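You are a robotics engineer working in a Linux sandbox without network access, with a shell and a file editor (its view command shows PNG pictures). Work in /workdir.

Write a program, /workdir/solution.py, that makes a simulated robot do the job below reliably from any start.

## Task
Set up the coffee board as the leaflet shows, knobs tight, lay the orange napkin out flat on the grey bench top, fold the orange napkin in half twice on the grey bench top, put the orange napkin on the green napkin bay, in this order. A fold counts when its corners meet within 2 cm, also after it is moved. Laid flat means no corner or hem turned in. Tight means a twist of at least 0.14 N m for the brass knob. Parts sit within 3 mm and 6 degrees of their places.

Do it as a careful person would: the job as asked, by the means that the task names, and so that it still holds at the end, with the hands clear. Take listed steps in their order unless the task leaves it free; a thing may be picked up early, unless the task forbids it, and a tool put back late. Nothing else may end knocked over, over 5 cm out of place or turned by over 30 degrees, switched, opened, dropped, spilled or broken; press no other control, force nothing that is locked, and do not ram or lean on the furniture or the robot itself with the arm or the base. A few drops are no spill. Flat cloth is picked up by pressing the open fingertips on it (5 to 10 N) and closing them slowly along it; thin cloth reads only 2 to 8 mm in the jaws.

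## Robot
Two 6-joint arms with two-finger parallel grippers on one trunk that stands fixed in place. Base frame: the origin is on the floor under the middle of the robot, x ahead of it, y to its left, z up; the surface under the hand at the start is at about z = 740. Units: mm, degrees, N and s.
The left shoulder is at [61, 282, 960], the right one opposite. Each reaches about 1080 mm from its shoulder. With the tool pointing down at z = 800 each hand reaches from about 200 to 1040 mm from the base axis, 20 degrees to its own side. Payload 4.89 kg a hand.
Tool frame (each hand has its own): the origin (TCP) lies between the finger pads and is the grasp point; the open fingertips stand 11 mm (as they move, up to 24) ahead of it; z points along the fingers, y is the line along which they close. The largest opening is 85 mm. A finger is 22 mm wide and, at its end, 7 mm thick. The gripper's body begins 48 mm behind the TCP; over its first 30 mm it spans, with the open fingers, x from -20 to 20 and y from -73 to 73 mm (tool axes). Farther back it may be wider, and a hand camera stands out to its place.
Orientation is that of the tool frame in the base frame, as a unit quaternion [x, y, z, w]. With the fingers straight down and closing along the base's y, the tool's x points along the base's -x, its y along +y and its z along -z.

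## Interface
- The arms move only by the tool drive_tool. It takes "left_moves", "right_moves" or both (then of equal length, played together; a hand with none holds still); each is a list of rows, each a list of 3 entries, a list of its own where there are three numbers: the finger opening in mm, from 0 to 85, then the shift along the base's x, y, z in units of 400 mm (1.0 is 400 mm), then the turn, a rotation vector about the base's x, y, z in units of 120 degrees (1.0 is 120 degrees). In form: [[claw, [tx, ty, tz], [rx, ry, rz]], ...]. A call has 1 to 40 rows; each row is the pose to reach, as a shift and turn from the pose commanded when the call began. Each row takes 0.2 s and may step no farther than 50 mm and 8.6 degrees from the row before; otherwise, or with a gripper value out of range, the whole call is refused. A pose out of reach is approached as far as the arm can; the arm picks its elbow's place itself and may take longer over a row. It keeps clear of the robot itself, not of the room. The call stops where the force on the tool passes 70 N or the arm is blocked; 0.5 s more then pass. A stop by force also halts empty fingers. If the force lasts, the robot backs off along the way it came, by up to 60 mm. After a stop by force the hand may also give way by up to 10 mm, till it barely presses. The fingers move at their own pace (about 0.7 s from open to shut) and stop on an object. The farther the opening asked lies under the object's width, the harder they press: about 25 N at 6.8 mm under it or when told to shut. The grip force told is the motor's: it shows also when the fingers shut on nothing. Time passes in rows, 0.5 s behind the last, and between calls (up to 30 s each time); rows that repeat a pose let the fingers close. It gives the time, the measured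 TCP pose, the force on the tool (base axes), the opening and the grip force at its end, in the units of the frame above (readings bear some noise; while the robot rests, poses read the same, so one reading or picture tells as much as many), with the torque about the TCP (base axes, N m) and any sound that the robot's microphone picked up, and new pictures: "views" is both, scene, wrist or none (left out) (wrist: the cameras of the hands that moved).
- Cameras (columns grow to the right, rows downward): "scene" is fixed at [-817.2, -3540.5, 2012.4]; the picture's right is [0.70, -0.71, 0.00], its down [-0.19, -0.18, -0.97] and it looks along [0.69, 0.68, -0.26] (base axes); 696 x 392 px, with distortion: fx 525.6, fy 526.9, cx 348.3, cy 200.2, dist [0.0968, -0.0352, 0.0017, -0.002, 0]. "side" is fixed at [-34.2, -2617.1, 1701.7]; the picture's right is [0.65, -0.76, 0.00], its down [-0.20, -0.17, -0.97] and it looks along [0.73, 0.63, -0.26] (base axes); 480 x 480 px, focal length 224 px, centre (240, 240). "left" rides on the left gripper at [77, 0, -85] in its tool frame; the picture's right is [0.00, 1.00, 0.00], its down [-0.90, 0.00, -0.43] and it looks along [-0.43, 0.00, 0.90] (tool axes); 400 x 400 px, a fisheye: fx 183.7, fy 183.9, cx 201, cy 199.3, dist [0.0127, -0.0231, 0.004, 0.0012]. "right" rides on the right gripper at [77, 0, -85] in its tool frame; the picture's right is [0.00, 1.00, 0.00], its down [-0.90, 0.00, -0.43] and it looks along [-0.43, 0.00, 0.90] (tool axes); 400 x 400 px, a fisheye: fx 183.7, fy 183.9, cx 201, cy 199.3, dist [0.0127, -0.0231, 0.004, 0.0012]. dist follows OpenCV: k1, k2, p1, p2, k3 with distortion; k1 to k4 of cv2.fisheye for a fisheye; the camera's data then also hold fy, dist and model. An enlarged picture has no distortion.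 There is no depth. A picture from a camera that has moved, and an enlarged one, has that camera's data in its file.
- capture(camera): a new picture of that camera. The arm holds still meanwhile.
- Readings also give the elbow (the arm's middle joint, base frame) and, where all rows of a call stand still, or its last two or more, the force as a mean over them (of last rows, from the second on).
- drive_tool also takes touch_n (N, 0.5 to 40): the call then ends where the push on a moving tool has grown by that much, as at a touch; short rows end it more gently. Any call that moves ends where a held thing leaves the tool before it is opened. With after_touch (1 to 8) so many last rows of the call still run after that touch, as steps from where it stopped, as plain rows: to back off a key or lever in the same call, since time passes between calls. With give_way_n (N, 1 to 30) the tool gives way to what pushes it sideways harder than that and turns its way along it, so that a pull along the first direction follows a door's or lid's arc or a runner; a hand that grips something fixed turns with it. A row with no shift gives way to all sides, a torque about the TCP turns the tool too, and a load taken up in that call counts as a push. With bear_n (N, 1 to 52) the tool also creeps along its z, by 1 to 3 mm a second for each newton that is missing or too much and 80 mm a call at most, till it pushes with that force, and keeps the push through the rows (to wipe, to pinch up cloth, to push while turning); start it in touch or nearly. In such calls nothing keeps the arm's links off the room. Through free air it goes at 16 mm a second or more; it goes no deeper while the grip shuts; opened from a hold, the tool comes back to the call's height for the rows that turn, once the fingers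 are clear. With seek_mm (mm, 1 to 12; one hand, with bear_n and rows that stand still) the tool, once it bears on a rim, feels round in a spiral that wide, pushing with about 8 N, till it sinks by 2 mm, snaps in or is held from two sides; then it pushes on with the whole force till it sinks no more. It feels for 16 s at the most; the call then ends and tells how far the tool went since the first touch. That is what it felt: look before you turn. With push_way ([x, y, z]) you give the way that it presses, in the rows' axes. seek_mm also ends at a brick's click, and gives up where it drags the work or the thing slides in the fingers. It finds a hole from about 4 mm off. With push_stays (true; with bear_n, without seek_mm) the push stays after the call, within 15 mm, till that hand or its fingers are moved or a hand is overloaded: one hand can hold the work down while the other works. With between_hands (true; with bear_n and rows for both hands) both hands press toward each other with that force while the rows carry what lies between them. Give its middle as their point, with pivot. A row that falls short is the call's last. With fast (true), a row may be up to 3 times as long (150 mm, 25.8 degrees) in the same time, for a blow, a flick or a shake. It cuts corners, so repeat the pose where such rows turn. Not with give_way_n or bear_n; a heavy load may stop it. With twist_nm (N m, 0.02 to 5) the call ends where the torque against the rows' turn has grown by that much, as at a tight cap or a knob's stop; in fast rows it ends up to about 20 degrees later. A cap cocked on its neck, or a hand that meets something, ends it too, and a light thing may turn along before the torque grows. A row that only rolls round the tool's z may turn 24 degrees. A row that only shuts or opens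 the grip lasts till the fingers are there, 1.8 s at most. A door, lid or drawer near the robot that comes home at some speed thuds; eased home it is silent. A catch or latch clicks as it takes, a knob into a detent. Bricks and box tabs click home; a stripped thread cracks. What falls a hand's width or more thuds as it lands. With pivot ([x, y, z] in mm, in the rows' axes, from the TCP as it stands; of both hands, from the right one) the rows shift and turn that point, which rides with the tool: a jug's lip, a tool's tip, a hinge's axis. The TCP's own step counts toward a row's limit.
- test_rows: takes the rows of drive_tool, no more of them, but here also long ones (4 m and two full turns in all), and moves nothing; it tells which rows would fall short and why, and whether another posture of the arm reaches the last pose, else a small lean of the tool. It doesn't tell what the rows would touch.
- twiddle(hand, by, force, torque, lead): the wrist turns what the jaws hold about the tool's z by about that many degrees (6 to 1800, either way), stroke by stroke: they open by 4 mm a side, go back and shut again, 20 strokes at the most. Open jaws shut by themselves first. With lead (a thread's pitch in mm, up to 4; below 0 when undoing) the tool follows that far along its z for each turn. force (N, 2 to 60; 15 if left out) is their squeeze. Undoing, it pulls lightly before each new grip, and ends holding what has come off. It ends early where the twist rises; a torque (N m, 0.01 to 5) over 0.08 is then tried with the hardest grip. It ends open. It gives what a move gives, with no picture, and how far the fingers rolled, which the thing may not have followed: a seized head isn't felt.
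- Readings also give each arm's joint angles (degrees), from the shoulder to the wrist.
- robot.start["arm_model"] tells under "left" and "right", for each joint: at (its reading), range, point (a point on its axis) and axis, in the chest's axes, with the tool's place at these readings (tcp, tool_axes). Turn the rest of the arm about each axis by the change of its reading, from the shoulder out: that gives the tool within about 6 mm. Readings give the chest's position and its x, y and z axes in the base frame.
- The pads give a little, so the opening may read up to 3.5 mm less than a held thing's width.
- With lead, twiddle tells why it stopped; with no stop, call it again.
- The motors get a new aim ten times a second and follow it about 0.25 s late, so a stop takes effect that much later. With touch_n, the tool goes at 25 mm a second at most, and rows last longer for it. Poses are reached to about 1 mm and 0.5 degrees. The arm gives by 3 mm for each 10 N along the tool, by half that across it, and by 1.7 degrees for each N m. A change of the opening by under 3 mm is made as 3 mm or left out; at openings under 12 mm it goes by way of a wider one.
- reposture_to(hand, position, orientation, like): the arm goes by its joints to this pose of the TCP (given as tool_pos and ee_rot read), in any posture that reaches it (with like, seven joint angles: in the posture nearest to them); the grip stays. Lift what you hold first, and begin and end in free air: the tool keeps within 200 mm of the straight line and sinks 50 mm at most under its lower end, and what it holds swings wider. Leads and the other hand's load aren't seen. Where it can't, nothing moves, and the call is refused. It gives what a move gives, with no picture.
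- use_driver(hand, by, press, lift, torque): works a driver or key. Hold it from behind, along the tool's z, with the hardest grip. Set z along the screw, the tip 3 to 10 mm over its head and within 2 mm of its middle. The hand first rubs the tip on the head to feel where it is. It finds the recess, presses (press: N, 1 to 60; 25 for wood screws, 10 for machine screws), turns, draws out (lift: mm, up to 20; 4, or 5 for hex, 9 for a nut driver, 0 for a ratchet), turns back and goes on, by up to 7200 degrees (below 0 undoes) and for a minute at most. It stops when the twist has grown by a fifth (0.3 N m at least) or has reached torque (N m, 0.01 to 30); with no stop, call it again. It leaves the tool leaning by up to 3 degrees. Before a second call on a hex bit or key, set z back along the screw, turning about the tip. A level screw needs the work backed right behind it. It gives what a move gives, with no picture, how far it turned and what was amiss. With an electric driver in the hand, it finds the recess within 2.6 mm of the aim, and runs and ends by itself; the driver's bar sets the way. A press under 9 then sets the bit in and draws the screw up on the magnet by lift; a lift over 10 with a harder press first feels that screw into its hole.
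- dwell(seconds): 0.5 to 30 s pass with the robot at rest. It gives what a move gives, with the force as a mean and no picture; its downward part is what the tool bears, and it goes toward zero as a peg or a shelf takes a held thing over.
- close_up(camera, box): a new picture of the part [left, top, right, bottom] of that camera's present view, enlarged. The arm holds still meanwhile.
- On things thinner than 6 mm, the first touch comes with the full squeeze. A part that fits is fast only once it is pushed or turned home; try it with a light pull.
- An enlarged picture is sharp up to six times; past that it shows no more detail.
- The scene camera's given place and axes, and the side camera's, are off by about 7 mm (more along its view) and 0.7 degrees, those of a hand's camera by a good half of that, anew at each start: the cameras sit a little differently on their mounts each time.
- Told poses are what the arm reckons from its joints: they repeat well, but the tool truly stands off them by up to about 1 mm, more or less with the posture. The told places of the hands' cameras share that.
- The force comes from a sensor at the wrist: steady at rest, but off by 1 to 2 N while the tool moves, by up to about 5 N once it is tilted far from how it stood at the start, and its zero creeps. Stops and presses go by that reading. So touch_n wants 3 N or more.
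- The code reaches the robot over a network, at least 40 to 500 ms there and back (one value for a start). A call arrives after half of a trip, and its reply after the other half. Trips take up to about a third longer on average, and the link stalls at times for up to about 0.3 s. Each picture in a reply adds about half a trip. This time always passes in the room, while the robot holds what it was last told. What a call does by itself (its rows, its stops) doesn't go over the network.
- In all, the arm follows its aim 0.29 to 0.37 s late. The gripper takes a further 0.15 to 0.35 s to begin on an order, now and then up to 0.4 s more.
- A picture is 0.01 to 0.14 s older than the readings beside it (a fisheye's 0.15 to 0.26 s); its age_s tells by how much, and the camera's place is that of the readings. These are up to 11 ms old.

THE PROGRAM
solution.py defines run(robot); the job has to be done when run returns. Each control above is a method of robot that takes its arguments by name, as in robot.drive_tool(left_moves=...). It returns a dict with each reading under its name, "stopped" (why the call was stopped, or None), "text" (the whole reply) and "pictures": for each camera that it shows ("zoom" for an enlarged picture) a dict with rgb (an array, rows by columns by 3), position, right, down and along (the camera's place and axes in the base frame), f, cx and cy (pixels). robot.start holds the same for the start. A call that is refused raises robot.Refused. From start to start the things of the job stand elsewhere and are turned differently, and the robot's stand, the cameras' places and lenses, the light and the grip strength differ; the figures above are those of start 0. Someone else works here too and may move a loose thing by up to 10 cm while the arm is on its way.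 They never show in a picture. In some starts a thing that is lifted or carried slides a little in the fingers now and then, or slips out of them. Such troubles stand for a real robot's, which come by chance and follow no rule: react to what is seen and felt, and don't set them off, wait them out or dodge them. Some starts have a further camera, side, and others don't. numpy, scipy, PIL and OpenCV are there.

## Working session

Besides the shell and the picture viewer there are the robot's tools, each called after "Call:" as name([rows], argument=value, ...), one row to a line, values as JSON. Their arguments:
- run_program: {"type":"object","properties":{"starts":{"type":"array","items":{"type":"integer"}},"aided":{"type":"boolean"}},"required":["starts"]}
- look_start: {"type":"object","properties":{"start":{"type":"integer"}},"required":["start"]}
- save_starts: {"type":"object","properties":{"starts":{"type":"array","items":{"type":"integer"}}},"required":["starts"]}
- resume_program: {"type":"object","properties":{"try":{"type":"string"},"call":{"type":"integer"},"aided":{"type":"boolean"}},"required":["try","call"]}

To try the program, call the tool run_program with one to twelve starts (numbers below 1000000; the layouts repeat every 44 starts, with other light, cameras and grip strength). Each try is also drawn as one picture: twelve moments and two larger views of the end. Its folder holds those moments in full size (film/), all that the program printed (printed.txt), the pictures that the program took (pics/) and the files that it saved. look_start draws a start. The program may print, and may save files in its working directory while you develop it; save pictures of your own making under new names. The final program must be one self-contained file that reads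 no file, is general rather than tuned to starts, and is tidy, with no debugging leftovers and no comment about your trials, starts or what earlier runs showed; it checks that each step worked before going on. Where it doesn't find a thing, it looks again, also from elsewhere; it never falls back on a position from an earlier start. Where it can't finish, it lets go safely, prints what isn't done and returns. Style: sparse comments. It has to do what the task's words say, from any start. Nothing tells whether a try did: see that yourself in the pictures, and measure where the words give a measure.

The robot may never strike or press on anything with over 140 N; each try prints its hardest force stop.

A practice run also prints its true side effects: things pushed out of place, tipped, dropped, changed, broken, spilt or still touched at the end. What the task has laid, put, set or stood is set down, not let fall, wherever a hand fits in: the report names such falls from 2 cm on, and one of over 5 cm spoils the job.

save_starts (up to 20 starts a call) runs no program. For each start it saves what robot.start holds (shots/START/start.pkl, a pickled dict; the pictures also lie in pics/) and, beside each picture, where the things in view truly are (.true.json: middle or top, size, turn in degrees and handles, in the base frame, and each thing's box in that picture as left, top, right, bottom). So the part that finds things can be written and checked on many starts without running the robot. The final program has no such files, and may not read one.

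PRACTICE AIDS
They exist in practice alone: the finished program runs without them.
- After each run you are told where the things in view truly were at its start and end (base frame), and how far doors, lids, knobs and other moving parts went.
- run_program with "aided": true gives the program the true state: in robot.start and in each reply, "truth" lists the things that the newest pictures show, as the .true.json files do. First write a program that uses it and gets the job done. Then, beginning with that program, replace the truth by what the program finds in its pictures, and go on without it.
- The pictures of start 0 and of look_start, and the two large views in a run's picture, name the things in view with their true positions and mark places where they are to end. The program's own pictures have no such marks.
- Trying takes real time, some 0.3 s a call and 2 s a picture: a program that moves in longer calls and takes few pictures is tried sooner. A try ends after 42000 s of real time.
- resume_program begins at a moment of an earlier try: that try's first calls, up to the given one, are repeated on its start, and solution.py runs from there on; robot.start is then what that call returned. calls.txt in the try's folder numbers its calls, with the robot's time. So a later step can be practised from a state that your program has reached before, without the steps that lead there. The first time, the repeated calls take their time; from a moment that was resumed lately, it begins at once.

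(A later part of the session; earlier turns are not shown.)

```bash
cd /workdir && cat src/i_napkin.py; cat dev/naph.py dev/full.py dev/n1.py dev/shim.py dev/mk.sh dev/devhead.py
```

```text
# ---------------------------------------------------------------- laying the napkin flat

def workplace(scene):
    """The middle of the bare bench beside the board, where both hands reach."""
    return np.array([scene.front + 165, scene.one(BOARD).place.pos[1] - 390, BENCH])


def nip(sheet, index, other, hand):
    """Point and yaw for a pinch with one finger on this tip of the outline and one as near as may be on the hem."""
    line = sheet.outline
    inward = unit(sum(unit(line[(index + by) % len(line)] - line[index]) for by in (-12, -7, 7, 12)))
    outer = line[index] + 11 * inward
    turns = np.arange(-75, 76, 5.0)
    bearings = heading(line[other] - line[index]) + turns
    firm = np.min([sheet.depth(outer + by * way(bearings)) for by in (25, 47)], 0)
    bearing = bearings[(np.minimum(firm, 9) - np.abs(turns) / 12).argmax()]
    return outer + 23.5 * way(bearing), wrap(bearing + 90 * hand.side)


def choose_hem(sheet, tried, chance):
    """The two tips of the outline that most likely end one hem, the left one first."""
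    line, (index, angles), options = sheet.outline, sheet.tips(), []
    for (a, angle_a), (b, angle_b) in itertools.permutations(zip(index, angles), 2):
        steps, chord = (b - a) % len(line), norm(line[a] - line[b])
        length = norm(np.diff(line[np.linspace(a, a + steps, 9).astype(int) % len(line)], axis=0)).sum()
        between = angles[((index - a) % len(line) > 0) & ((index - a) % len(line) < steps)]
        cost = (max(angle_a - 95, 0) + max(angle_b - 95, 0)) / 25 + np.maximum(135 - between, 0).sum() / 30
        cost += max(length - 285, 0) / 25 + max(255 - length, 0) / 60 + (length - chord) / 50
        cost += 1.5 * all(norm(tried - line[k]).min() < 55 for k in (a, b)) + 100 * (chord < 175)
        cost += np.interp(sheet.share, (0.4, 0.8), (0.2, 4)) * (abs(line[a, 1] - line[b, 1]) < 0.43 * chord)
        options.append((cost + chance.uniform(0, 0.4), *sorted((a, b), key=lambda k: -line[k, 1])))
    if not options:
        raise Trouble("the napkin shows no corners")
    log('  hem', [(round(float(c), 1), line[a, :2].astype(int).tolist(), line[b, :2].astype(int).tolist()) for c, a, b in sorted(options)[:2]])  #dev
    return min(options)[1:]


def roomy(scene, pins, opening):
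    """Whether both hands can stand upright on these points together."""
    poses = {hand: (fingertips(point, 4), (yaw, 0)) for hand, (point, yaw) in pins.items()}
    return hands_apart(poses, opening) > 0 and all(
        hand.reaches(pos + 60 * UP, turn) and pos[0] > scene.front + 14 and scene.crowding(body(hand, pos, turn, opening)) < 0.9
        for hand, (pos, turn) in poses.items())


def farthest(scene, ys, height):
    """How far ahead both hands can hold the napkin at this height."""
    x = scene.front + 295
    while not all(hand.reaches(fingertips((x, y), height), (0, 0)) for hand, y in zip(scene.bot.hands, ys)) and x > 600:
        x -= 5
    return x


def lay_out(scene, sheet, tried, chance):
    """Lifts the napkin by two of its tips, draws it tight and lays it down trailing; tells where the tips now lie."""
    bot, front = scene.bot, scene.front
    ends = choose_hem(sheet, tried, chance)
    nips = {hand: nip(sheet, end, other, hand) for hand, end, other in zip(bot.hands, ends, ends[::-1])}
    left, right = sheet.outline[list(ends)]
    facing = heading(left - right) - 90
    ahead = (sheet.middle - left) @ way(facing) > 0
    sketch(scene, sheet, 'round', [point for point, _ in nips.values()])  #dev
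    if abs(facing) > 65 or not roomy(scene, nips, 40):
        goal = workplace(scene)
        slide(scene, sheet, sheet.middle, goal, -facing)
        return goal + spin(-facing).apply(tried - sheet.middle)
    pinch(scene, nips, 40)
    for hand in [hand for hand in bot.hands if not has_cloth(hand)]:
        point, yaw = nips[hand]
        pinch(scene, {hand: (point + 8 * way(yaw - 90 * hand.side) + 8 * unit(sheet.middle - point), yaw)}, 56)
    check_cloth(bot.hands)
    held(scene, 'pinched')  #dev
    middle, left_y = (bot.left.pos + bot.right.pos) / 2, workplace(scene)[1] + 100
    apart = norm((bot.left.pos - bot.right.pos)[:2])
    y = left_y - max(apart / 2, 130)
    carry(bot, [(min(middle[0], front + 200), min(middle[1], y), 150), (front + 150, y, 310)])
    apart += tauten(bot, 360 - apart)
    check_cloth(bot.hands)
    y, ys = left_y - apart / 2, (left_y, left_y - apart)
    if ahead:
        x = farthest(scene, ys, 255)
        carry(bot, [(x - 30, y, 300), (x, y, 255), (x, y, 255), (front + 40, y, 3)], step=25)
    else:
        x = farthest(scene, ys, 3)
        carry(bot, [(front - 40, y, 310), (front - 40, y, 130), (front + 50, y, 50), (x - 50, y, 20), (x, y, 3)], step=30)
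    held(scene, 'laid')  #dev
    claws = [0] * 3 + [12] * 2 + list(range(16, 41, 4)) + [40] * 2
    bear({hand: [(claw, way(hand.turn[0] + 90 * hand.side) * claw / 2, 0) for claw in claws] for hand in bot.hands}, 4)
    lift_off(bot.hands)
    scene.napkin = at((workplace(scene)[0], y), BENCH)
    return np.array([at(hand.pos + [0, 15 * hand.side, 0], BENCH) for hand in bot.hands])


def stretch(scene, sheet, corners):
    """Draws the shorter diagonal out, which takes out ripples and skew."""
    ends = min(corners[[0, 2]], corners[[1, 3]], key=lambda pair: norm(pair[0] - pair[1]))
    ends = np.array([at(end, BENCH) for end in ends])
    points = ends + 22 * unit(sheet.middle - ends)
    goals = points + unit(ends - ends[::-1]) * np.clip((SIDE * 2 ** 0.5 - norm(ends[0] - ends[1])) / 2, 4, 28)
    if abs(sheet.place.yaw) < 25 and all(roomy(scene, {hand: (point, 0) for hand, point in zip(scene.bot.hands, spots)}, 16)
                                         for spots in (points, goals)):
        pull(scene, points, goals)
    else:
        slide(scene, sheet, sheet.middle, workplace(scene), -sheet.place.yaw)


def look_on_bench(scene, reach=240):
    """Looks at the napkin, after drawing it back if it hangs over the bench's edge."""
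    for _ in range(4):
        sheet = look(scene, reach)
        if not sheet.overhangs:
            break
        slide(scene, sheet, sheet.middle, sheet.middle + [65, 0, 0])
    return sheet


def flatten(scene):
    tried, chance, pulls = np.zeros((1, 3)), np.random.default_rng(int(scene.bot.now["time"])), 0
    for _ in range(32):
        try:
            sheet = look_on_bench(scene)
            side, angle = sheet.squareness()
            sketch(scene, sheet, 'look')  #dev
            if sheet.share > 0.7 and side > 200 and angle < 140:
                corners = sheet.corners()
                diagonal = norm(corners[:2] - corners[2:]).min()
                if sheet.share > 0.94 and side > 248 and angle < 124 and diagonal > (362 if pulls < 4 else 355):
                    return
                if pulls < (5 if side > 238 else 2):
                    pulls += 1
                    stretch(scene, sheet, corners)
                    continue
            pulls, tried = 0, lay_out(scene, sheet, tried, chance)
        except Trouble as trouble:
            log(' trouble', trouble)  #dev
            put_down(scene)
    raise Lost("the napkin would not lie flat")


def put_down(scene):
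    """After a mishap: lays down whatever of the napkin a hand still holds, and gets the hands clear."""
    hands = [hand for hand in scene.bot.hands if has_cloth(hand)]
    for hand in scene.bot.hands:
        if hand.pos[0] < scene.front + 20 and hand.pos[2] < BENCH + 60 and hand not in hands:
            hand.go((hand.pos + [-15, 60 * hand.side, 0],), step=15)
        if hand not in hands:
            hand.go((None, None, max(hand.claw, 30)), (None,), (None,))
            draw_back([hand])
    if len(hands) == 2:
        hands[0].go((None, None, 30), (None,), (None,), (None,))
        draw_back(hands[:1])
    for hand in hands[-1:]:
        spot = workplace(scene)
        hand.go((at(hand.pos, max(hand.pos[2], 900)), (0, 0, 0)))
        park(scene, hand.other)
        hand.go((fingertips(hand.pos, 380),), (fingertips(spot + [0, 130 * hand.side, 0], 380),),
                (fingertips(spot - [0, 110 * hand.side, 0], 12),), (None, None, 30), (None,), (None,), (None,), step=35)
        lift_off([hand], 100)
        scene.napkin = spot


# ---------------------------------------------------------------- folding and stowing it

def folding_line(scene):
    """The y at which the napkin can be folded without the left arm coming near the coffee things."""
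    left, board = scene.bot.left, scene.one(BOARD).place.pos[1]
    for y in np.arange(board - 480, board - 601, -10):
        pos, turn, _ = sidelong(left, (scene.front + 185, y + 110), 17, 1)
        if min(arm_room(scene, left, pos - frame(*turn).apply(back * UP), turn) for back in (0, 50)) > 8:
            break
    return y


def has_folds(sheet, count):
    """Whether the outline is that of a napkin neatly folded so many times."""
    sizes = np.sort(sheet.size) - [(SIDE, SIDE), (SIDE / 2, SIDE), (SIDE / 2, SIDE / 2)][count]
    return (np.abs(sizes) < 24).all() and sheet.share * SIDE ** 2 > 0.84 * sheet.size.prod()


def offer(scene, sheet, folds, hems, y):
    """Turns the loose corners the given way and slides the near ones over the bench's edge; tells where all four lie."""
    for attempt in range(5):
        scene.hems = hems + sheet.place.yaw + 90 * round((scene.hems - hems - sheet.place.yaw) / 90) if folds else sheet.place.yaw
        turn = wrap(hems - scene.hems)
        depth = sheet.size[round((turn + sheet.place.yaw) / 90) % 2]
        goal = at((scene.front + 28 + depth / 2, y), BENCH)
        if abs(turn) < 3 + attempt and (np.abs(goal - sheet.place.pos) < (30, 15, 1)).all():
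            break
        slide(scene, sheet, sheet.place.pos, goal, turn)
        sheet = look_on_bench(scene, (240, 200, 160)[folds])
        sketch(scene, sheet, 'lined')  #dev
        if not has_folds(sheet, folds):
            raise Trouble("the napkin lost its shape on the way")
    corners = sheet.corners()
    shift = [scene.front - 18 - corners[[0] if folds == 2 else [0, 3], 0].mean(), 0, 0]
    slide(scene, sheet, sheet.place.pos, sheet.place.pos + shift, -np.clip(sheet.place.yaw, -4, 4))
    corners = sheet.place.pos + shift + spin(-np.clip(sheet.place.yaw, -4, 4)).apply(corners - sheet.place.pos)
    judge(scene, 'edge', corners)  #dev
    return corners


def far_corners(scene, expected):
    """Where the far corners lie, as seen by the hands that hold the near ones."""
    area = np.concatenate([ring(corner, 70, 8) for corner in expected])
    sheet = Sheet(scene, [close_up(hand, area) for hand in scene.bot.hands], expected.mean(0), 230)
    corners = np.array([sheet.corner(guess, outward) for guess, outward in zip(expected, unit(QUARTERS[1:3]))])
    sketch(scene, sheet, 'far', corners)  #dev
    judge(scene, 'expected', expected)  #dev
    judge(scene, 'far', corners)  #dev
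    return corners


def fold(scene, sheet, folds):
    """Takes the near corners by their faces and turns them over onto the far ones."""
    hands = scene.bot.hands
    corners = offer(scene, sheet, folds, 90 * folds, folding_line(scene))
    near, far = corners[[0, 3]], corners[[1, 2]]
    tips = np.array(list(scoop(scene, dict(zip(hands, near)), 26 - 2 * folds).values()))
    held(scene, 'scooped')  #dev
    beyond = (near - tips) * [-1, 1, 0] + [4 + 3 * folds, 0, 0]
    tips[:, 1] -= [1.5, -1.5]

    def swing(spots, stops, step=25):
        move({hand: [sidelong(hand, spot + [x, 0, 0], height, flip) for x, height, flip in stops] + [(None,)]
              for hand, spot in zip(hands, spots)}, step=step)
        check_cloth(hands)

    def landing(far):
        spots = far - beyond
        spots[:, 1] -= np.array([0.5, -0.5]) * max((spots - tips)[0, 1] - (spots - tips)[1, 1] - 4, 0)
        return spots * [1, 1, 0]

    swing(tips, [(0, 40, 0.08), (2, 90, 0.25), (2, 130, 0.44)])
    far = np.array([at(corner, BENCH) for corner in far]) - [58 + 18 * folds, 0, 0]
    swing(landing(far), [(-95, 118, 0.61), (-65, 100, 0.72)], 16)
    far = far_corners(scene, far)
    spots = landing(far)
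    swing(spots, [(-45, 82, 0.78), (-12, 40, 0.94), (-3, 24, 1), (0, 17, 1)], 16)
    held(scene, 'placed')  #dev
    move({hand: [sidelong(hand, spot, 17, 1, 18)] * 4 for hand, spot in zip(hands, spots)})
    draw_back(hands)
    scene.napkin, scene.hems = at(far.mean(0) - [65, 0, 0], BENCH), 45.0 * folds
    held(scene, 'free')  #dev
    for hand, corner, inward in zip(hands[:2 - folds], far, -QUARTERS[1:3]):
        dab(scene, hand, corner + 9 * inward)
    held(scene, 'dabbed')  #dev


def hanging(point, rise, reach=168.0):
    """The stop that holds the folded napkin's diagonal at this rise over the point that its closed corner lies on."""
    diagonal = way(-45)
    rot = Rot.from_rotvec(np.cross(UP, diagonal) * np.interp(rise, (5, 90), (45, 88)), degrees=True) * frame(-76, 90, -90)
    fingers = rot.apply(UP)
    turn = (heading(fingers), np.degrees(np.arccos(-fingers[2])))
    roll = heading((frame(*turn).inv() * rot).apply([1, 0, 0]))
    pad = point + reach * (UP * np.sin(np.radians(rise)) - diagonal * np.cos(np.radians(rise))) + 14 * way(-135)
    return pad - tip(0) * fingers, (*turn, wrap(roll + 90) - 90)


def stow(scene, sheet):
    """Carries the folded napkin by its four loose corners and lays it in the bay."""
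    hand, board = scene.bot.left, scene.one(BOARD)
    corners = offer(scene, sheet, 2, 135, workplace(scene)[1])
    length = norm((corners[0] - corners[2])[:2])
    scoop(scene, {hand: corners[0]}, 28)
    held(scene, 'scooped')  #dev
    start, reach = at(corners[0] + length * way(-45), BENCH), length - 24
    end = board.place.world(BAY) + length / 2 * way(-45) + [6, -12, 0]
    over = at((scene.front + 70, end[1]), BENCH + 90)
    move({hand: [hanging(start, rise, reach) for rise in (10, 25, 45, 65, 80)] + [hanging(start + 80 * UP, 80, reach)]}, step=22)
    check_cloth([hand])
    held(scene, 'hanging')  #dev
    move({hand: [hanging(point, 80, reach) for point in (over, end + 80 * UP, end + 20 * UP)] + [(None,)] * 3}, step=35)
    check_cloth([hand])
    move({hand: [hanging(end + drag * way(-45), rise, reach) for rise, drag in ((72, 12), (55, 12), (38, 9), (20, 5), (7, 0))]
          + [(None,)]}, step=14)
    held(scene, 'placed')  #dev
    move({hand: [(hand.pos + 7 * UP, None, 20)] + [(None,)] * 3})
    draw_back([hand])
    held(scene, 'free')  #dev
    dab(scene, hand, end - (length - 13) * way(-45), 0, 10)
    look_over(scene, hand, board.place.world(BAY), z=1000)
    sheet = Sheet(scene, [close_up(hand, ring(board.place.world(BAY), 135))], board.place.world(BAY), 140, board)
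    sketch(scene, sheet, 'bay')  #dev
    log('  bay', board.place.local(sheet.place.pos) - BAY, sheet.overhangs)  #dev
    if norm((board.place.local(sheet.place.pos) - BAY)[:2]) > 25 or not has_folds(sheet, 2):
        raise Lost("the napkin does not lie neatly in its bay")


def fold_and_stow(scene):
    """Each step begins with a look; a napkin that has lost its shape is laid flat anew."""
    scene.napkin, folds = scene.cloth.mean(0) if len(scene.cloth) else workplace(scene), None
    for _ in range(14):
        try:
            if folds is None:
                flatten(scene)
                log('FLAT', scene.bot.now['time'])  #dev
                folds = 0
            sheet = look_on_bench(scene, (240, 200, 160)[folds])
            sketch(scene, sheet, f'folds {folds}')  #dev
            if not has_folds(sheet, folds):
                folds = None
            elif folds == 2:
                return stow(scene, sheet)
            else:
                fold(scene, sheet, folds)
                folds += 1
        except Trouble as trouble:
            log(' trouble', trouble)  #dev
            put_down(scene)
    raise Lost("the napkin could not be folded neatly")


# ---- napkin dev helpers
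_S=[0]
def _nap(scene):
    t=true(scene.bot,'orange napkin')
    return (np.array(t[0]['own_corners'],float),t[0]) if t else (None,None)
def _fmt(A): return str(np.round(A).astype(int).tolist()).replace(' ','')
def sketch(scene,sheet,tag,marks=()):
    C,t=_nap(scene); v=sheet.views[-1]; r=max(110,sheet.size.max()/2+50) if tag!='far' else 200; g=Grid.around(sheet.place.pos,r,r/150)
    im=v.sample(v.project(g.points(sheet.level)))[:301,:301][::-1,::-1,::-1].astype(np.uint8).copy()
    px=lambda p:tuple(int(x) for x in 300-g.cells(p)[::-1])
    for p in sheet.outline[::3]: cv2.circle(im,px(p),0,(0,255,255),-1)
    for k,a in zip(*sheet.tips()): cv2.putText(im,str(int(a)),px(sheet.outline[k]),0,.4,(0,0,0))
    for p in marks: cv2.circle(im,px(p),5,(0,255,0),2)
    txt=f'{tag} sh {sheet.share:.2f} size {_fmt(sheet.size)} yaw {sheet.place.yaw:.0f} at {_fmt(sheet.place.pos[:2])} sq {_fmt(sheet.squareness())}'
    if C is not None:
        for i,p in enumerate(C):
            q=px(v.lift(v.project(p),sheet.level)); cv2.circle(im,q,2,(255,0,0),-1); cv2.putText(im,f'{i}:{int(p[2]-740)}',(q[0]-8,q[1]+13),0,.4,(255,0,0))
        txt+=f" | open {t['lies_open']} "+_state(C,t)
    _S[0]+=1
    if tag not in('round','far'): log(f's{_S[0]} t{int(scene.bot.now["time"])} c{_N[0]}',txt)
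    cv2.putText(im,f"{_S[0]} {tag} {t['lies_open'] if t else round(sheet.share,2)}",(2,16),0,.55,(0,0,0),2); cv2.imwrite(f's{_S[0]:02d}_{tag.split()[0]}.png',im)
    if tag not in('round','lined'):
        for w in sheet.views: keep('sheet_'+tag.split()[0],w,C)
def _state(C,t):
    d=norm(C[:,None]-C)
    if d.max()<70: return f'SPREAD {d.max():.0f} xy {norm((C[:,None]-C)[...,:2]).max():.0f} '+_fmt(C-at(C.mean(0),740))+f" top {t['top_z']-740:.0f}"
    s=norm(C-np.roll(C,-1,0))
    for k in (0,1):
        if max(s[k],s[k+2])<70: return 'PAIRS '+' '.join(_fmt((lambda a,b:a-b if a[2]>b[2] else b-a)(C[i],C[(i+1)%4]))+f'={s[i]:.0f}' for i in sorted((k,k+2),key=lambda i:-C[i,1]))+f" top {t['top_z']-740:.0f}"
    return f'sides {_fmt(s)} diag {d[0,2]:.0f} {d[1,3]:.0f} z {_fmt(C[:,2]-740)}'
def held(scene,tag):
    C,t=_nap(scene)
    if C is None: return
    hs=[h for h in scene.bot.hands if h.claw==0 and h.width>.7]
    rel=[_fmt(frame(*h.turn[:2]).inv().apply(C[norm(C-h.pos).argmin()]-h.pos)-tip(0)*UP)+f'#{norm(C-h.pos).argmin()}' for h in hs]
    log('  ',tag,f'c{_N[0]}',*rel,[h.width for h in hs],_state(C,t))
def judge(scene,tag,corners):
    C,t=_nap(scene)
    if C is not None: log('  ',tag,'x',_fmt(corners[:,0]-scene.front-4),'true-est',*[_fmt(C[norm(C-c)<max(25,norm(C-c).min()+.1)]-c) for c in corners])
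class Capped(Exception): pass
_CAP=[1e9]; _trace0=trace
def trace(bot,name,args,reply):
    _trace0(bot,name,args,reply)
    if bot.now['time']>_CAP[0]: log('CAPPED'); raise Capped()
def board_done(sc):
    b=sc.bot; log('BOARD DONE',b.now['time'],f'c{_N[0]}'); _CAP[0]=b.now['time']+_NAPCAP
    log('STATE',repr(dict(things=[(t.kind.name,t.place.pos.round(2).tolist(),round(float(t.place.yaw),2)) for t in sc.things],fronts=[float(sc.front)],hands=[(h.mount.round(3).tolist(),h.white.tolist()) for h in b.hands])))
_NAPCAP=1100
import traceback
_run=run
def run(robot):
    _CAP[0]=1700
    try: _run(robot)
    except Exception as e: log('CRASH',traceback.format_exc()[-900:] if not isinstance(e,Capped) else 'capped')
import traceback
def run(robot):
    b,sc=restore(robot,STATES[11]); sc.cloth=np.array([[560,-20,740.]])
    try: fold_and_stow(sc); log('NAPKIN DONE',b.now['time'])
    except Exception as e: log('TROUBLE',traceback.format_exc())
ARM={'left': {'at': [11.33, 13.51, 0.0, 89.94, 103.45, 90.0, 11.36], 'range': [[-170.0, 170.0], [-95.0, 112.0], [0.0, 0.0], [2.0, 164.0], [-66.0, 273.0], [-170.0, 170.0], [-175.0, 175.0]], 'point': [[60.0, 420.0, 0.0], [32.9, 284.7, 0.0], [32.9, 284.7, 0.0], [155.9, 393.6, 413.2], [529.8, 318.7, 322.1], [504.8, 194.2, 322.1], [602.9, 174.6, 222.1]], 'axis': [[0.0, 0.0, -1.0], [0.1965, 0.9805, 0.0], [0.0, 0.0, 0.0], [0.1965, 0.9805, 0.0], [-0.1965, -0.9805, 0.0], [0.9805, -0.1965, 0.0001], [-0.0001, 0.0001, 1.0]], 'slides': [False, False, False, False, False, False, False], 'tcp': [602.9, 174.5, 80.1], 'tool_axes': [[-1.0, -0.0005, -0.0001], [-0.0005, 1.0, -0.0001], [0.0001, -0.0001, -1.0]]}, 'right': {'at': [-1.73, 16.61, 0.0, 86.59, 103.27, 89.95, -1.7], 'range': [[-170.0, 170.0], [-95.0, 112.0], [0.0, 0.0], [2.0, 164.0], [-66.0, 273.0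], [-170.0, 170.0], [-175.0, 175.0]], 'point': [[60.0, -420.0, 0.0], [64.2, -282.1, 0.0], [64.2, -282.1, 0.0], [181.7, -416.7, 407.3], [563.1, -428.2, 317.7], [567.0, -301.2, 317.7], [667.1, -304.2, 217.9]], 'axis': [[0.0, 0.0, 1.0], [0.0301, 0.9995, 0.0], [0.0, 0.0, 0.0], [0.0301, 0.9995, 0.0], [-0.0301, -0.9995, 0.0], [-0.9995, 0.0301, -0.0013], [0.0013, 0.0008, -1.0]], 'slides': [False, False, False, False, False, False, False], 'tcp': [667.2, -304.1, 75.8], 'tool_axes': [[-1.0, 0.0005, -0.0013], [0.0005, 1.0, 0.0008], [0.0013, 0.0008, -1.0]]}}
class Shim:
    def __init__(s,robot):
        s.r=robot; st=dict(robot.start); pics={}
        for n in ('left','right'):
            rep=robot.capture(camera=n); st.update(rep); pics[n]=rep['pictures'][n]
        st['pictures']=pics; st.setdefault('arm_model',ARM); s.start=st
    def __getattr__(s,k): return getattr(s.r,k)
def resumed(robot):
    b=Bot(Shim(robot))
    for h in b.hands:
        h.claw=0.0 if h.width<9 else min(85.0,h.width); z=h.rot.apply(UP); h.turn[0]=heading(h.rot.apply([0,1,0]))-90
        h.turn[1]=round(np.degrees(np.arctan2(z@way(h.turn[0]),-z[2])))
    return b
def restore(robot,state):
    b=resumed(robot); sc=Scene(b); K={k.name:k for k in COUNTS}
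    sc.things=[Thing(K[n],Place(p,y)) for n,p,y in state['things']]; sc.fronts=state['fronts']
    for h,(m,w) in zip(b.hands,state['hands']): h.mount=np.array(m); h.white=np.array(w)
    return b,sc
#!/bin/bash
# usage: mk.sh experiment.py  -> solution.py = src + dev helpers + experiment
cd /workdir; cat src/*.py dev/devhead.py "$@" > solution.py; python3 -c "import ast;ast.parse(open('/workdir/solution.py').read())"; date
# ---- dev only
import time as _time, pickle as _pickle
_T0=[None]
def log(*a):
    with open('log.txt','a') as f:
        with np.printoptions(precision=2,suppress=True,linewidth=200): print(*[round(x,2) if isinstance(x,float) else x for x in a],file=f)
_N=[0]
def trace(bot,name,args,reply):
    _N[0]+=1
    if _T0[0] is None: _T0[0]=_time.time()
    hs=[h for h in bot.hands if h.name+'_moves' in args or args.get('hand')==h.name or args.get('camera')==h.name]
    o={k:v for k,v in args.items() if not k.endswith('_moves')}
    extra=[l for l in reply['text'].split('\n') if not l.startswith(('time','left_','right_','chest','left joints','right joints'))]
    with open('trace.txt','a') as f:
        print(_N[0],f"t={bot.now['time']} rt={_time.time()-_T0[0]:.0f}",name,o,*[f"{h.name} {h.pos.tolist()} w={h.width} F={h.force.tolist()}" for h in hs if name!='close_up'],'STOP:'+str(reply['stopped']) if reply.get('stopped') else '',extra if name!='close_up' else '',file=f)
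def true(bot,name):
    t=bot.now.get('truth'); 
    if t is None: return []
    t=t['things'] if isinstance(t,dict) else t
    return [x for x in t if x['name']==name]
# ---- end dev
_K=[0]
def keep(tag,v,extra=None):
    _K[0]+=1
    with open(f'v{_K[0]:03d}_{tag}.pkl','wb') as f:
        _pickle.dump(dict(tag=tag,hand=v.hand.name,data=dict(v.data),tool=(v.tool[0],v.tool[1].as_quat(),v.tool[2]),extra=extra,mount=v.hand.mount,white=v.hand.white,call=_N[0]),f)
_NM={'coffee board':'board','coffee dripper':'dripper','mesh filter':'filter','enamel mug':'mug','sugar pot':'sugar pot','milk pot':'milk pot','small water glass':'glass','sugar pot lid':'lid','stand bridge':'bridge','stand post':'post','brass knob':'knob','post holder':'post holder','leaflet':'leaflet'}
def versus(bot,name,place):
    t=bot.now.get('truth')
    if t is None: return ''
    t=t['things'] if isinstance(t,dict) else t
    c=[x for x in t if _NM.get(x['name'])==name and 'centre' in x]
    if not c: return 'no truth'
    x=min(c,key=lambda x:norm(np.array(x['centre'])-place.pos)); p=at(x['centre'],x['foot_top_z'][0])
    if name=='mug': p=p-10.5*way(x['yaw']-90)
    return f"[err {np.round(place.pos-p,1).tolist()} yaw {wrap(place.yaw-x['yaw'],90 if name=='post' else 180):.1f} truetilt {x['tilt']}]"
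```

```bash
cd /workdir && cat src/f_moves.py src/g_board.py
```

```text
# ---------------------------------------------------------------- moving about

def within_reach(hand, pos, turn):
    pos = np.array(pos, float)
    for _ in range(80):
        if hand.posture(pos, frame(*turn))[0] > 4:
            break
        pos += 5 * unit(at(hand.base - pos, 0)) * (1 if norm((pos - hand.base)[:2]) > 600 else -1)
    return pos


def guarded(reply):
    if reply["stopped"]:
        raise Trouble(f"a move was stopped: {reply['stopped']}")


def way_to(scene, hand, goal, turn, opening=None, load=None):
    """Stops that lead up, across and down to the goal, no higher than the things on the way demand."""
    start, goal = hand.pos, np.asarray(goal, float)
    turn = hand.unwound(start, hand.turn, goal, (list(turn) + [0.0, 0.0])[:3])
    level = 0.0
    for s in np.linspace(0, 1, int(max(norm((goal - start)[:2]) / 15, np.abs(turn - hand.turn).max() / 10)) + 2):
        pos, lean = at(start + (goal - start) * s, 900), hand.turn + (turn - hand.turn) * s
        points = body(hand, pos, lean, max(hand.width, opening or 0))
        if load is not None:
            points = np.r_[points, load.kind.hull(Place(pos, frame(*lean)) * load.held)]
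        level = max(level, 900 + scene.headroom(points, [load]))
    high = [at(start, max(level, start[2])), at(goal, max(level, goal[2]))]
    return [(within_reach(hand, high[0], hand.turn),), (within_reach(hand, high[1], turn), turn, opening), (goal,), (None,), (None,)]


def travel(scene, hand, goal, turn, opening=None, load=None):
    guarded(hand.go(*way_to(scene, hand, goal, turn, opening, load)))


def park(scene, hand):
    """Takes a hand out of the other's way."""
    spot = np.array([430.0, 90 + hand.side * 560, 1010.0])
    if norm(hand.pos - spot) > 30:
        travel(scene, hand, spot, (0, 0), 85)


def look_over(scene, hand, spot, yaw=0.0, z=1080.0):
    """Holds the camera high over a spot, or as near to that as the arm reaches."""
    park(scene, hand.other)
    turn = (yaw, np.interp(spot[0], (600, 700), (0, 10)))
    travel(scene, hand, within_reach(hand, at(spot, z) + 60 * way(yaw), turn), turn, 85)


def calibrate(scene, hand):
    """Finds how the camera really sits on the hand, from several views of the board."""
    board = scene.one(BOARD)
    park(scene, hand.other)
    middle, views = board.place.world([93, 0, 16]), []
    for yaw, offset in ((0, (-40, 60, 290)), (75, (10, 70, 190)), (150, (-70, 30, 240)), (-75, (-30, -110, 230)),
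                        (0, (20, -90, 180)), (-150, (-90, -10, 210))):
        pos = within_reach(hand, middle + offset, (yaw, 0))
        if hand.reaches(pos, (yaw, 0), 0):
            travel(scene, hand, pos, (yaw, 0), 85)
            views.append(close_up(hand, ring(middle, 125)))
            keep('cal', views[-1])  #dev
    place = fit(BOARD.edges, board.place, views, [8, 8, 0, 0, 0, 2], (9, 7, 5, 4, 3, 2, 1.2, 0.8, 0.5), mount=True)
    log('calibrated', hand.name, hand.mount, place.pos, place.yaw, np.array([support(BOARD.edges, place, v) for v in views]))  #dev
    if np.median([support(BOARD.edges, place, view) for view in views]) < 0.7:
        hand.mount = np.zeros(6)
        return False
    board.place = place
    return True


def find_all(scene, kinds=COUNTS, near=None):
    """Looks from one place after another until none of these kinds is missing."""
    left, right = scene.bot.hands
    spots = [(left, (700, 300), 0), (right, (780, -120), 0), (left, (600, 560), 20), (right, (620, -150), -20),
             (left, (620, 80), -20), (right, (850, 0), 50), (right, (850, -300), -50), (left, (800, 620), 40),
             (left, (520, 300), 0), (left, (560, 720), 0), (right, (520, -50), 0)]
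    if near is not None:
        spots = [(left if near[1] > 60 else right, near, yaw) for yaw in (0, 60)] + spots
    for hand, spot, yaw in spots:
        if not set(kinds) & set(scene.missing()):
            break
        look_over(scene, hand, spot, yaw)
        scene.scan(hand, kinds)
    log('missing', [k.name for k in scene.missing() if k in kinds])  #dev


def survey(scene):
    scene.bot.together(*[[(at(hand.pos, max(hand.pos[2], 1060)), None, 85)] for hand in scene.bot.hands])
    find_all(scene, [BOARD, LEAFLET])
    for hand, spots in zip(scene.bot.hands, ([(580, 200), (580, 500)], [(580, -60), (800, -120)])):
        if not any(calibrate(scene, hand) for _ in range(2)):
            raise Trouble(f"the {hand.name} camera could not be checked against the board")
        for spot in spots:
            look_over(scene, hand, spot)
            scene.scan(hand, [kind for kind in COUNTS if hand.side < 0 or kind not in (HOLDER, POST, KNOB)])
    find_all(scene)


# ---------------------------------------------------------------- handling rigid parts

def clearing(kind):
    """The opening with which the fingers pass the thing."""
    return min(85.0, kind.width + 14)


def holds(hand, kind):
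    return hand.claw < kind.width and abs(hand.width - kind.width + 1.0) < 3.5


def tool(hand):
    return Place(hand.pos, hand.rot)


def grip_point(kind, place, turn):
    inset = min(15.0, (kind.height - kind.depth) / 2)
    pos = place.world((kind.depth + inset) * UP) - frame(*turn).apply((tip(kind.width) - inset) * UP)
    lean = np.radians(abs(turn[1]))
    return at(pos, max(pos[2], BENCH + 1.5 + tip(kind.width) * np.cos(lean) + 11 * np.sin(lean)))


def grips(scene, hand, thing, place, tilts=(0,), spare=12):
    """The ways in which the hand can hold the thing at this place, as (cost, side, turn)."""
    kind, ways = thing.kind, []
    for side, flip, tilt in itertools.product(kind.sides or range(0, 180, 15), (0, 180), tilts):
        turn = (wrap(place.yaw + side + flip), tilt)
        pos = grip_point(kind, place, turn)
        if hand.reaches(pos, turn, spare) and hand.reaches(pos + 70 * UP, turn, 1):
            cost = scene.crowding(body(hand, pos, turn, clearing(kind)), [thing])
            if cost < np.inf:
                ways.append((cost + abs(tilt) / 150 + (turn[0] / 600) ** 2, side + flip, turn))
    return ways


def pairing(kind, takes, puts):
    """The cheapest way to take and put with one grip, as (cost, turn to take, turn to put)."""
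    pairs = [(take[0] + put[0], take[2], put[2]) for take in takes for put in puts
             if take[2][1] == put[2][1] and (not kind.period or abs(wrap(take[1] - put[1], kind.period)) < 1)]
    return min(pairs, default=(np.inf,))


def free_spots(scene, thing, hand, yaw):
    """Bare spots of the bench where the hand could stand the thing, the near and roomy first."""
    spots = Grid((scene.front + 50, -300), (900, 760), 20).points(BENCH).reshape(-1, 3)
    room = scene.room_for(thing, spots, yaw)
    order = np.argsort(norm(spots - thing.place.pos) / 25 - np.minimum(room, 50))
    return [spots[k] for k in order if room[k] > 6 and hand.reaches(spots[k] + 100 * UP, (0, 0), 30)]


def route(scene, thing, goal):
    """The grips, hand and place for the next leg; a thing beyond one hand's reach goes by a free spot on the bench."""
    kind, hands, tilts = thing.kind, scene.bot.hands, (0, 15, -15, 30, -30, 42, -42)
    puts = {hand: grips(scene, hand, thing, goal, spare=25) for hand in hands}
    options = [(*pairing(kind, grips(scene, hand, thing, thing.place), puts[hand]), hand, goal) for hand in hands]
    for hand in hands if min(option[0] for option in options) > 1.6 else ():
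        takes = grips(scene, hand, thing, thing.place, tilts)
        leaning, tried = {take[2][1] for take in sorted(takes)[:8]}, []
        if takes and kind is not KNOB:
            cost, *turns = pairing(kind, takes, grips(scene, hand, thing, goal, tilts[1:5], 25))
            options.append((cost + 1.0, *turns, hand, goal))
        for spot in free_spots(scene, thing, hand, goal.yaw) if takes else ():
            rest = Place(spot, goal.yaw)
            if len(tried) < 5 and all(norm(spot - other) > 35 for other in tried):
                onward = min(pairing(kind, grips(scene, last, thing, rest, spare=25), puts[last])[0] for last in hands)
                if onward < np.inf:
                    cost, *turns = pairing(kind, takes, grips(scene, hand, thing, rest, leaning))
                    options.append((cost + onward + (2.5 if kind is POST else 0.6), *turns, hand, rest))
                    tried.append(spot)
    best = min(options, key=lambda option: option[0])
    if best[0] == np.inf:
        raise Lost(f"neither hand can get at the {kind.name}")
    return best[1:]


def lower(hand, goal, turn, step=5.0, touch=5.0):
    """Down to the goal, ending early at a touch; tells how much of the way is left."""
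    reply = hand.go((goal, turn), step=step, touch_n=touch)
    if "left the tool" in (reply["stopped"] or ""):
        raise Trouble("the held thing slipped out")
    return hand.pos[2] - goal[2]


def refind(scene, thing):
    """Searches for a thing that is no longer where it was."""
    log('refind', thing.kind.name)  #dev
    scene.things.remove(thing)
    known = list(scene.things)
    find_all(scene, [thing.kind], thing.place.pos)
    found = [other for other in scene.all(thing.kind) if other not in known]
    scene.things = known + [thing]
    if not found:
        raise Lost(f"the {thing.kind.name} is not to be found upright on the bench")
    thing.place = found[0].place


def take(scene, hand, thing, turn):
    """Looks at the thing from just above, grips and lifts it; False where it has to be planned anew."""
    kind = thing.kind
    pos, rise = grip_point(kind, thing.place, turn), kind.height - kind.depth + 32
    travel(scene, hand, pos + rise * UP, turn, 85)
    place = pinpoint(hand, kind, thing.place, 8, True)
    if place is None:
        refind(scene, thing)
        return False
    log(' seen', kind.name, place.pos, 'moved', place.pos - thing.place.pos, versus(scene.bot, kind.name, place))  #dev
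    turned = wrap(place.yaw - thing.place.yaw) if kind.period else 0.0
    moved, thing.place = norm(place.pos - thing.place.pos), place
    if moved > 4 or abs(turned) > 8:
        return False
    turn = (turn[0] + turned, turn[1])
    pos = grip_point(kind, place, turn)
    guarded(hand.go((pos + (rise - 22) * UP, turn, clearing(kind)), (None,), (None,)))
    if lower(hand, pos, turn) < 2.5:
        hand.grip(max(kind.width - 8, 0))
    log(' gripped', kind.name, hand.width, hand.pos - pos, hand.force, scene.bot.now[hand.name + '_grasp_force'])  #dev
    if not holds(hand, kind):
        withdraw(hand, kind)
        return False
    thing.held = tool(hand).inverse() * place
    thing.held.pos[1] = 0
    thing.gripped = thing.held
    guarded(hand.go((hand.pos + 28 * UP,), step=10))
    return True


def withdraw(hand, kind):
    hand.grip(clearing(kind))
    guarded(hand.go((hand.pos + (kind.height - kind.depth + 32) * UP,), (None, None, 85), (None,), (None,), step=20))


def check_hold(hand, thing):
    """Measures how the thing sits in the fingers now, for it may have slid down in them."""
    kind, first, last = thing.kind, tool(hand) * thing.gripped, tool(hand) * thing.held
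    if not holds(hand, kind):
        raise Trouble(f"the {kind.name} slipped out")
    view = close_up(hand, np.r_[kind.hull(last, 6), kind.hull(last) - 12 * UP, kind.hull(last) + 4 * UP])
    starts = [Place(first.pos - by * UP, first.rot) for by in range(-9 * (kind is POST), 19, 3)] + [last]
    places = [fit(kind.edges, start, [view], [0.7, 0.5, 1.2, 1, 1.2, 3 * (kind is MUG)], (2, 1.2, 0.7, 0.5), tool(hand))
              for start in starts]
    thing.place = max(places, key=lambda place: support(kind.edges, place, view) - norm(place.pos - last.pos) / 200)
    keep('held_' + kind.name.replace(' ', '_'), view, (thing.place.pos, thing.place.rot.as_quat()))  #dev
    log(' held', kind.name, hand.width, 'change', thing.place.pos - first.pos, (thing.place.rot * first.rot.inv()).as_rotvec(degrees=True), support(kind.edges, thing.place, view), versus(hand.bot, kind.name, thing.place))  #dev
    thing.held = tool(hand).inverse() * thing.place


def aim(thing, goal, yaw):
    """The tool pose, near this yaw, that brings the held thing level onto the goal."""
    axis = thing.held.rot.apply(UP)
    tilt = np.degrees(np.arctan2(-axis[0], -axis[2]))
    if thing.kind.period:
        yaw += wrap(goal.yaw - Place(np.zeros(3), frame(yaw, tilt) * thing.held.rot).yaw, thing.kind.period)
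    return goal.pos - frame(yaw, tilt).apply(thing.held.pos), (yaw, tilt)


def hover(scene, hand, thing, goal, yaw, height):
    pos, turn = aim(thing, goal, yaw)
    travel(scene, hand, pos + height * UP, turn, load=thing)
    check_hold(hand, thing)


def descend(hand, thing, goal, entry):
    """Lets the held thing down until it bears; tells how far above the goal it then stands."""
    pos, turn = aim(thing, goal, hand.turn[0])
    level = max(hand.pos[2] + 3, pos[2] + entry + 3)
    guarded(hand.go((at(hand.pos, level),), (at(pos, level), turn), (None,)))
    if level < pos[2] + entry + 6 or lower(hand, pos + (entry + 4) * UP, turn) < 2:
        for _ in range(3):
            if entry and norm((hand.pos - pos)[:2]) > 0.25:
                hand.shift(at(pos - hand.pos, 0), 2)
        lower(hand, pos - 5 * UP, turn, 0.8 if entry in range(1, 20) else 1.5, 3.5)
    if hand.pos[2] - pos[2] > entry + 2:
        check_hold(hand, thing)
    thing.place = tool(hand) * thing.held
    log(' down', thing.kind.name, thing.place.pos - goal.pos, hand.force, versus(hand.bot, thing.kind.name, thing.place))  #dev
    return thing.place.pos[2] - goal.pos[2]


def hemmed_in(hand):
    """Whether the held thing meets a wall on either side, as it does in its socket."""
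    across, forces = hand.rot.apply([0, 1, 0]), []
    hand.shift(3 * UP, 2)
    for by in (2, -4, 2):
        hand.shift(by * across, 3)
        hand.shift([0, 0, 0], 2)
        forces.append(hand.force @ across)
    hand.shift(-2 * UP, 2)
    log(' hemmed', np.array(forces))  #dev
    return abs(forces[1] - forces[0]) > 2


def set_down(scene, hand, thing, rest, yaw):
    """Stands the held thing on a bare spot of the bench."""
    for _ in range(4):
        hover(scene, hand, thing, rest, yaw, 40)
        scene.note_cloth(picture(hand))
        if scene.room_for(thing, rest.pos, rest.yaw) > 0:
            if descend(hand, thing, rest, 0) < 3:
                thing.place = Place(at(thing.place.pos, BENCH), thing.place.yaw)
                return withdraw(hand, thing.kind)
            scene.cloth = np.r_[scene.cloth, [rest.pos]]
        rest, yaw = next_spot(scene, hand, thing), hand.turn[0]
    raise Lost(f"there is no bare spot for the {thing.kind.name}")


def next_spot(scene, hand, thing):
    for spot in free_spots(scene, thing, hand, thing.place.yaw):
        rest = Place(spot, thing.place.yaw)
        pos, turn = aim(thing, rest, hand.turn[0])
        if hand.reaches(pos, turn) and scene.crowding(body(hand, pos, turn, clearing(thing.kind)), [thing]) < 1:
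            return rest
    raise Lost(f"there is no bare spot for the {thing.kind.name}")


def check_board(scene, hand):
    """Where the board lies as seen from the hand's present pose."""
    board = scene.one(BOARD)
    view = close_up(hand, board.place.world(dots((-15, 200), (-105, 105), 16)))
    place = fit(BOARD.edges, board.place, [view], doubt(BOARD, 2, 1, 1, 0.2), (5, 3, 2, 1.2, 0.8, 0.5))
    keep('board', view, (place.pos, place.rot.as_quat()))  #dev
    log(' board', place.pos - board.place.pos, place.yaw - board.place.yaw, place.lean, support(BOARD.edges, place, view))  #dev
    if support(BOARD.edges, place, view) < 0.35:
        return None
    place = Place(at(place.pos, BENCH), place.yaw)
    if norm(place.pos - board.place.pos) > 1.5:
        scene.move_board(place)
    return place


def offset_of(hand, edges, place):
    """How far a part that is to take another stands off its place on the board."""
    points = place.world(np.concatenate([edge(place.local(hand.pos)) for edge in edges])[:, 0])
    view = close_up(hand, points[:, None] + ring(np.zeros(3), 12, 4))
    starts = [Place(place.pos + shift, place.rot) for shift in (np.zeros(3), *ring(np.zeros(3), 1.8, 6))]
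    found = max((fit(edges, start, [view], [1.5, 1.5, 0, 0, 0, 0], (1.5, 1, 0.7, 0.5)) for start in starts),
                key=lambda found: support(edges, found, view) - norm(found.pos - place.pos) / 40)
    keep('guide', view, (found.pos, found.rot.as_quat()))  #dev
    log(' guide', found.pos - place.pos, support(edges, found, view))  #dev
    return (found.pos - place.pos) * (support(edges, found, view) > 0.5)


def insert(scene, hand, thing, seat, yaw, entry, guide):
    """Carries the held thing over its seat and feels for the way in; tells whether it went home."""
    kind = thing.kind
    pecks = sorted(dots(range(-3, 4), range(-2, 3), 0), key=lambda peck: np.hypot(peck[0], 1.6 * peck[1]))
    for attempt in range(4):
        hover(scene, hand, thing, scene.one(BOARD).place * seat, yaw, entry + 32)
        board, yaw = check_board(scene, hand), hand.turn[0]
        if board is None:
            return False
        goal = board * seat
        if guide is not None:
            goal.pos += offset_of(hand, STUD if guide.kind is POST else guide.kind.edges, board * guide.seat)
        for peck in [pecks[max(attempt - 1, 0)]] if kind is KNOB else pecks[:11 + 8 * attempt]:
            nudge = spin(yaw).apply(peck) * (0.8 if kind is POST else 1.3)
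            left = descend(hand, thing, Place(goal.pos + nudge, goal.rot), entry)
            if left < np.clip(entry / 2 - 1.5, 2, 10) and (kind is not POST or hemmed_in(hand)):
                log(' in', kind.name, attempt, peck)  #dev
                return True
            if not entry / 2 < left < entry + 3:
                break
        if kind is KNOB:
            # It may have caught the thread, and would then pull the post out.
            guarded(hand.go((None, (yaw + 60, hand.turn[1]))))
    return False


def screw_down(hand):
    """Turns a knob that sits on its stud until it is tight."""
    for _ in range(7):
        reply = hand.bot.call("twiddle", hand=hand.name, by=1800, force=20, torque=0.2, lead=1.0)
        hand.claw, hand.turn[0] = hand.width, heading(hand.rot.apply([-1, 0, 0]))
        log(' twiddle', reply['stopped'], reply.get('fingers rolled'), hand.pos, reply.get('sound'))  #dev
        said = reply["stopped"] or ""
        twist = re.search(r"about (\d+\.\d+) N m", said)
        if "torque asked for" in said or twist and float(twist[1]) > 0.165:
            return
        if "nothing" in said:
            raise Trouble("the knob came off its stud")
    print("Not confirmed: one knob did not reach the full twist.")


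def sits_right(scene, hand, thing, goal):
    """Looks at a part that has been let go, if need be from two more sides."""
    kind = thing.kind
    thing.place = goal
    for swing in (0, 70, -140):
        if swing:
            turn = (hand.turn[0] + swing, 0)
            travel(scene, hand, within_reach(hand, goal.pos + (kind.height + 70) * UP, turn), turn, 85)
        place = pinpoint(hand, kind, goal, 5, True)
        if place is not None:
            log(' after', kind.name, place.pos - goal.pos, wrap(place.yaw - goal.yaw, kind.period or 1), versus(scene.bot, kind.name, goal))  #dev
            thing.place = place
            if norm(place.pos - goal.pos) < 2.6 and abs(wrap(place.yaw - goal.yaw, kind.period or 1)) < 5:
                return True
    return False


def install(scene, thing, seat, entry, guide=None, final=None):
    """Brings one part to its seat on the board; entry is how deep it goes in, guide the part that takes it."""
    kind = thing.kind
    for _ in range(10):
        goal = scene.one(BOARD).place * seat
        taking, putting, hand, rest = route(scene, thing, goal)
        log('route', kind.name, hand.name, np.array(taking), np.array(putting), 'relay' if rest is not goal else '', rest.pos)  #dev
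        try:
            park(scene, hand.other)
            if not take(scene, hand, thing, taking):
                continue
            if rest is not goal:
                set_down(scene, hand, thing, rest, putting[0])
            elif not insert(scene, hand, thing, seat, putting[0], entry, guide):
                set_down(scene, hand, thing, next_spot(scene, hand, thing), hand.turn[0])
                recheck_board(scene, hand)
            else:
                if kind is KNOB:
                    screw_down(hand)
                withdraw(hand, kind)
                board = check_board(scene, hand) or scene.one(BOARD).place
                if sits_right(scene, hand, thing, board * (final or seat)) or kind is KNOB:
                    thing.seat = final or seat
                    return
        except Trouble as trouble:
            log(' trouble', trouble, hand.width, hand.pos, [x for x in true(scene.bot, {v: k for k, v in _NM.items()}[kind.name])])  #dev
            make_safe(scene, hand, thing)
    raise Lost(f"the {kind.name} could not be put in its place")


def make_safe(scene, hand, thing):
    """After a mishap: stands down what the hand still holds, and gets the hand clear."""
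    hand.turn[0] = heading(hand.rot.apply([0, 1, 0])) - 90
    if thing.held is not None and holds(hand, thing.kind):
        thing.place = tool(hand) * thing.held
        set_down(scene, hand, thing, next_spot(scene, hand, thing), hand.turn[0])
    else:
        if hand.claw < thing.kind.width:
            thing.place = Place(at(hand.pos, thing.place.pos[2]), thing.place.yaw)
        withdraw(hand, thing.kind)


def recheck_board(scene, hand):
    """Finds the board anew, and moves its parts along with it."""
    board = scene.one(BOARD)
    look_over(scene, hand, board.place.pos - [60, 0, 0])
    chart = Chart(picture(hand), Grid.around(board.place.pos, 380, 2.0))
    _, guess = chart.search(BOARD, Grid.around(board.place.pos, 120, 3.0), yaws=board.place.yaw + np.arange(-12, 13, 3.0))[0]
    scene.move_board(pinpoint(hand, BOARD, guess, 10, True) or board.place)


def set_up_board(scene):
    """The leaflet's steps: posts, mug, bridge, knobs, dripper, filter, the three pots, the lid."""
    def seat(xy, z):
        return Place(at(xy, z))

    posts = sorted(scene.all(POST), key=lambda post: -post.place.pos[1])
    for post, socket in zip(posts, SOCKETS):
        install(scene, post, seat(socket, 8), 19)
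    install(scene, scene.one(MUG), seat(WELLS["mug"], 8), 8)
    install(scene, scene.one(BRIDGE), seat(WELLS["mug"], 118), 20)
    for knob, post, socket in zip(scene.all(KNOB), posts, SOCKETS):
        install(scene, knob, seat(socket, 134.4), 4, post, seat(socket, 128))
    install(scene, scene.one(DRIPPER), seat(WELLS["mug"], 116.5), 12, scene.one(BRIDGE))
    install(scene, scene.one(FILTER), seat(WELLS["mug"], 136), 42)
    for kind in (SUGAR, MILK, GLASS):
        install(scene, scene.one(kind), seat(WELLS[kind.name], 8), 8)
    install(scene, scene.one(LID), seat(WELLS["sugar pot"], 41.7), 7, scene.one(SUGAR))
```

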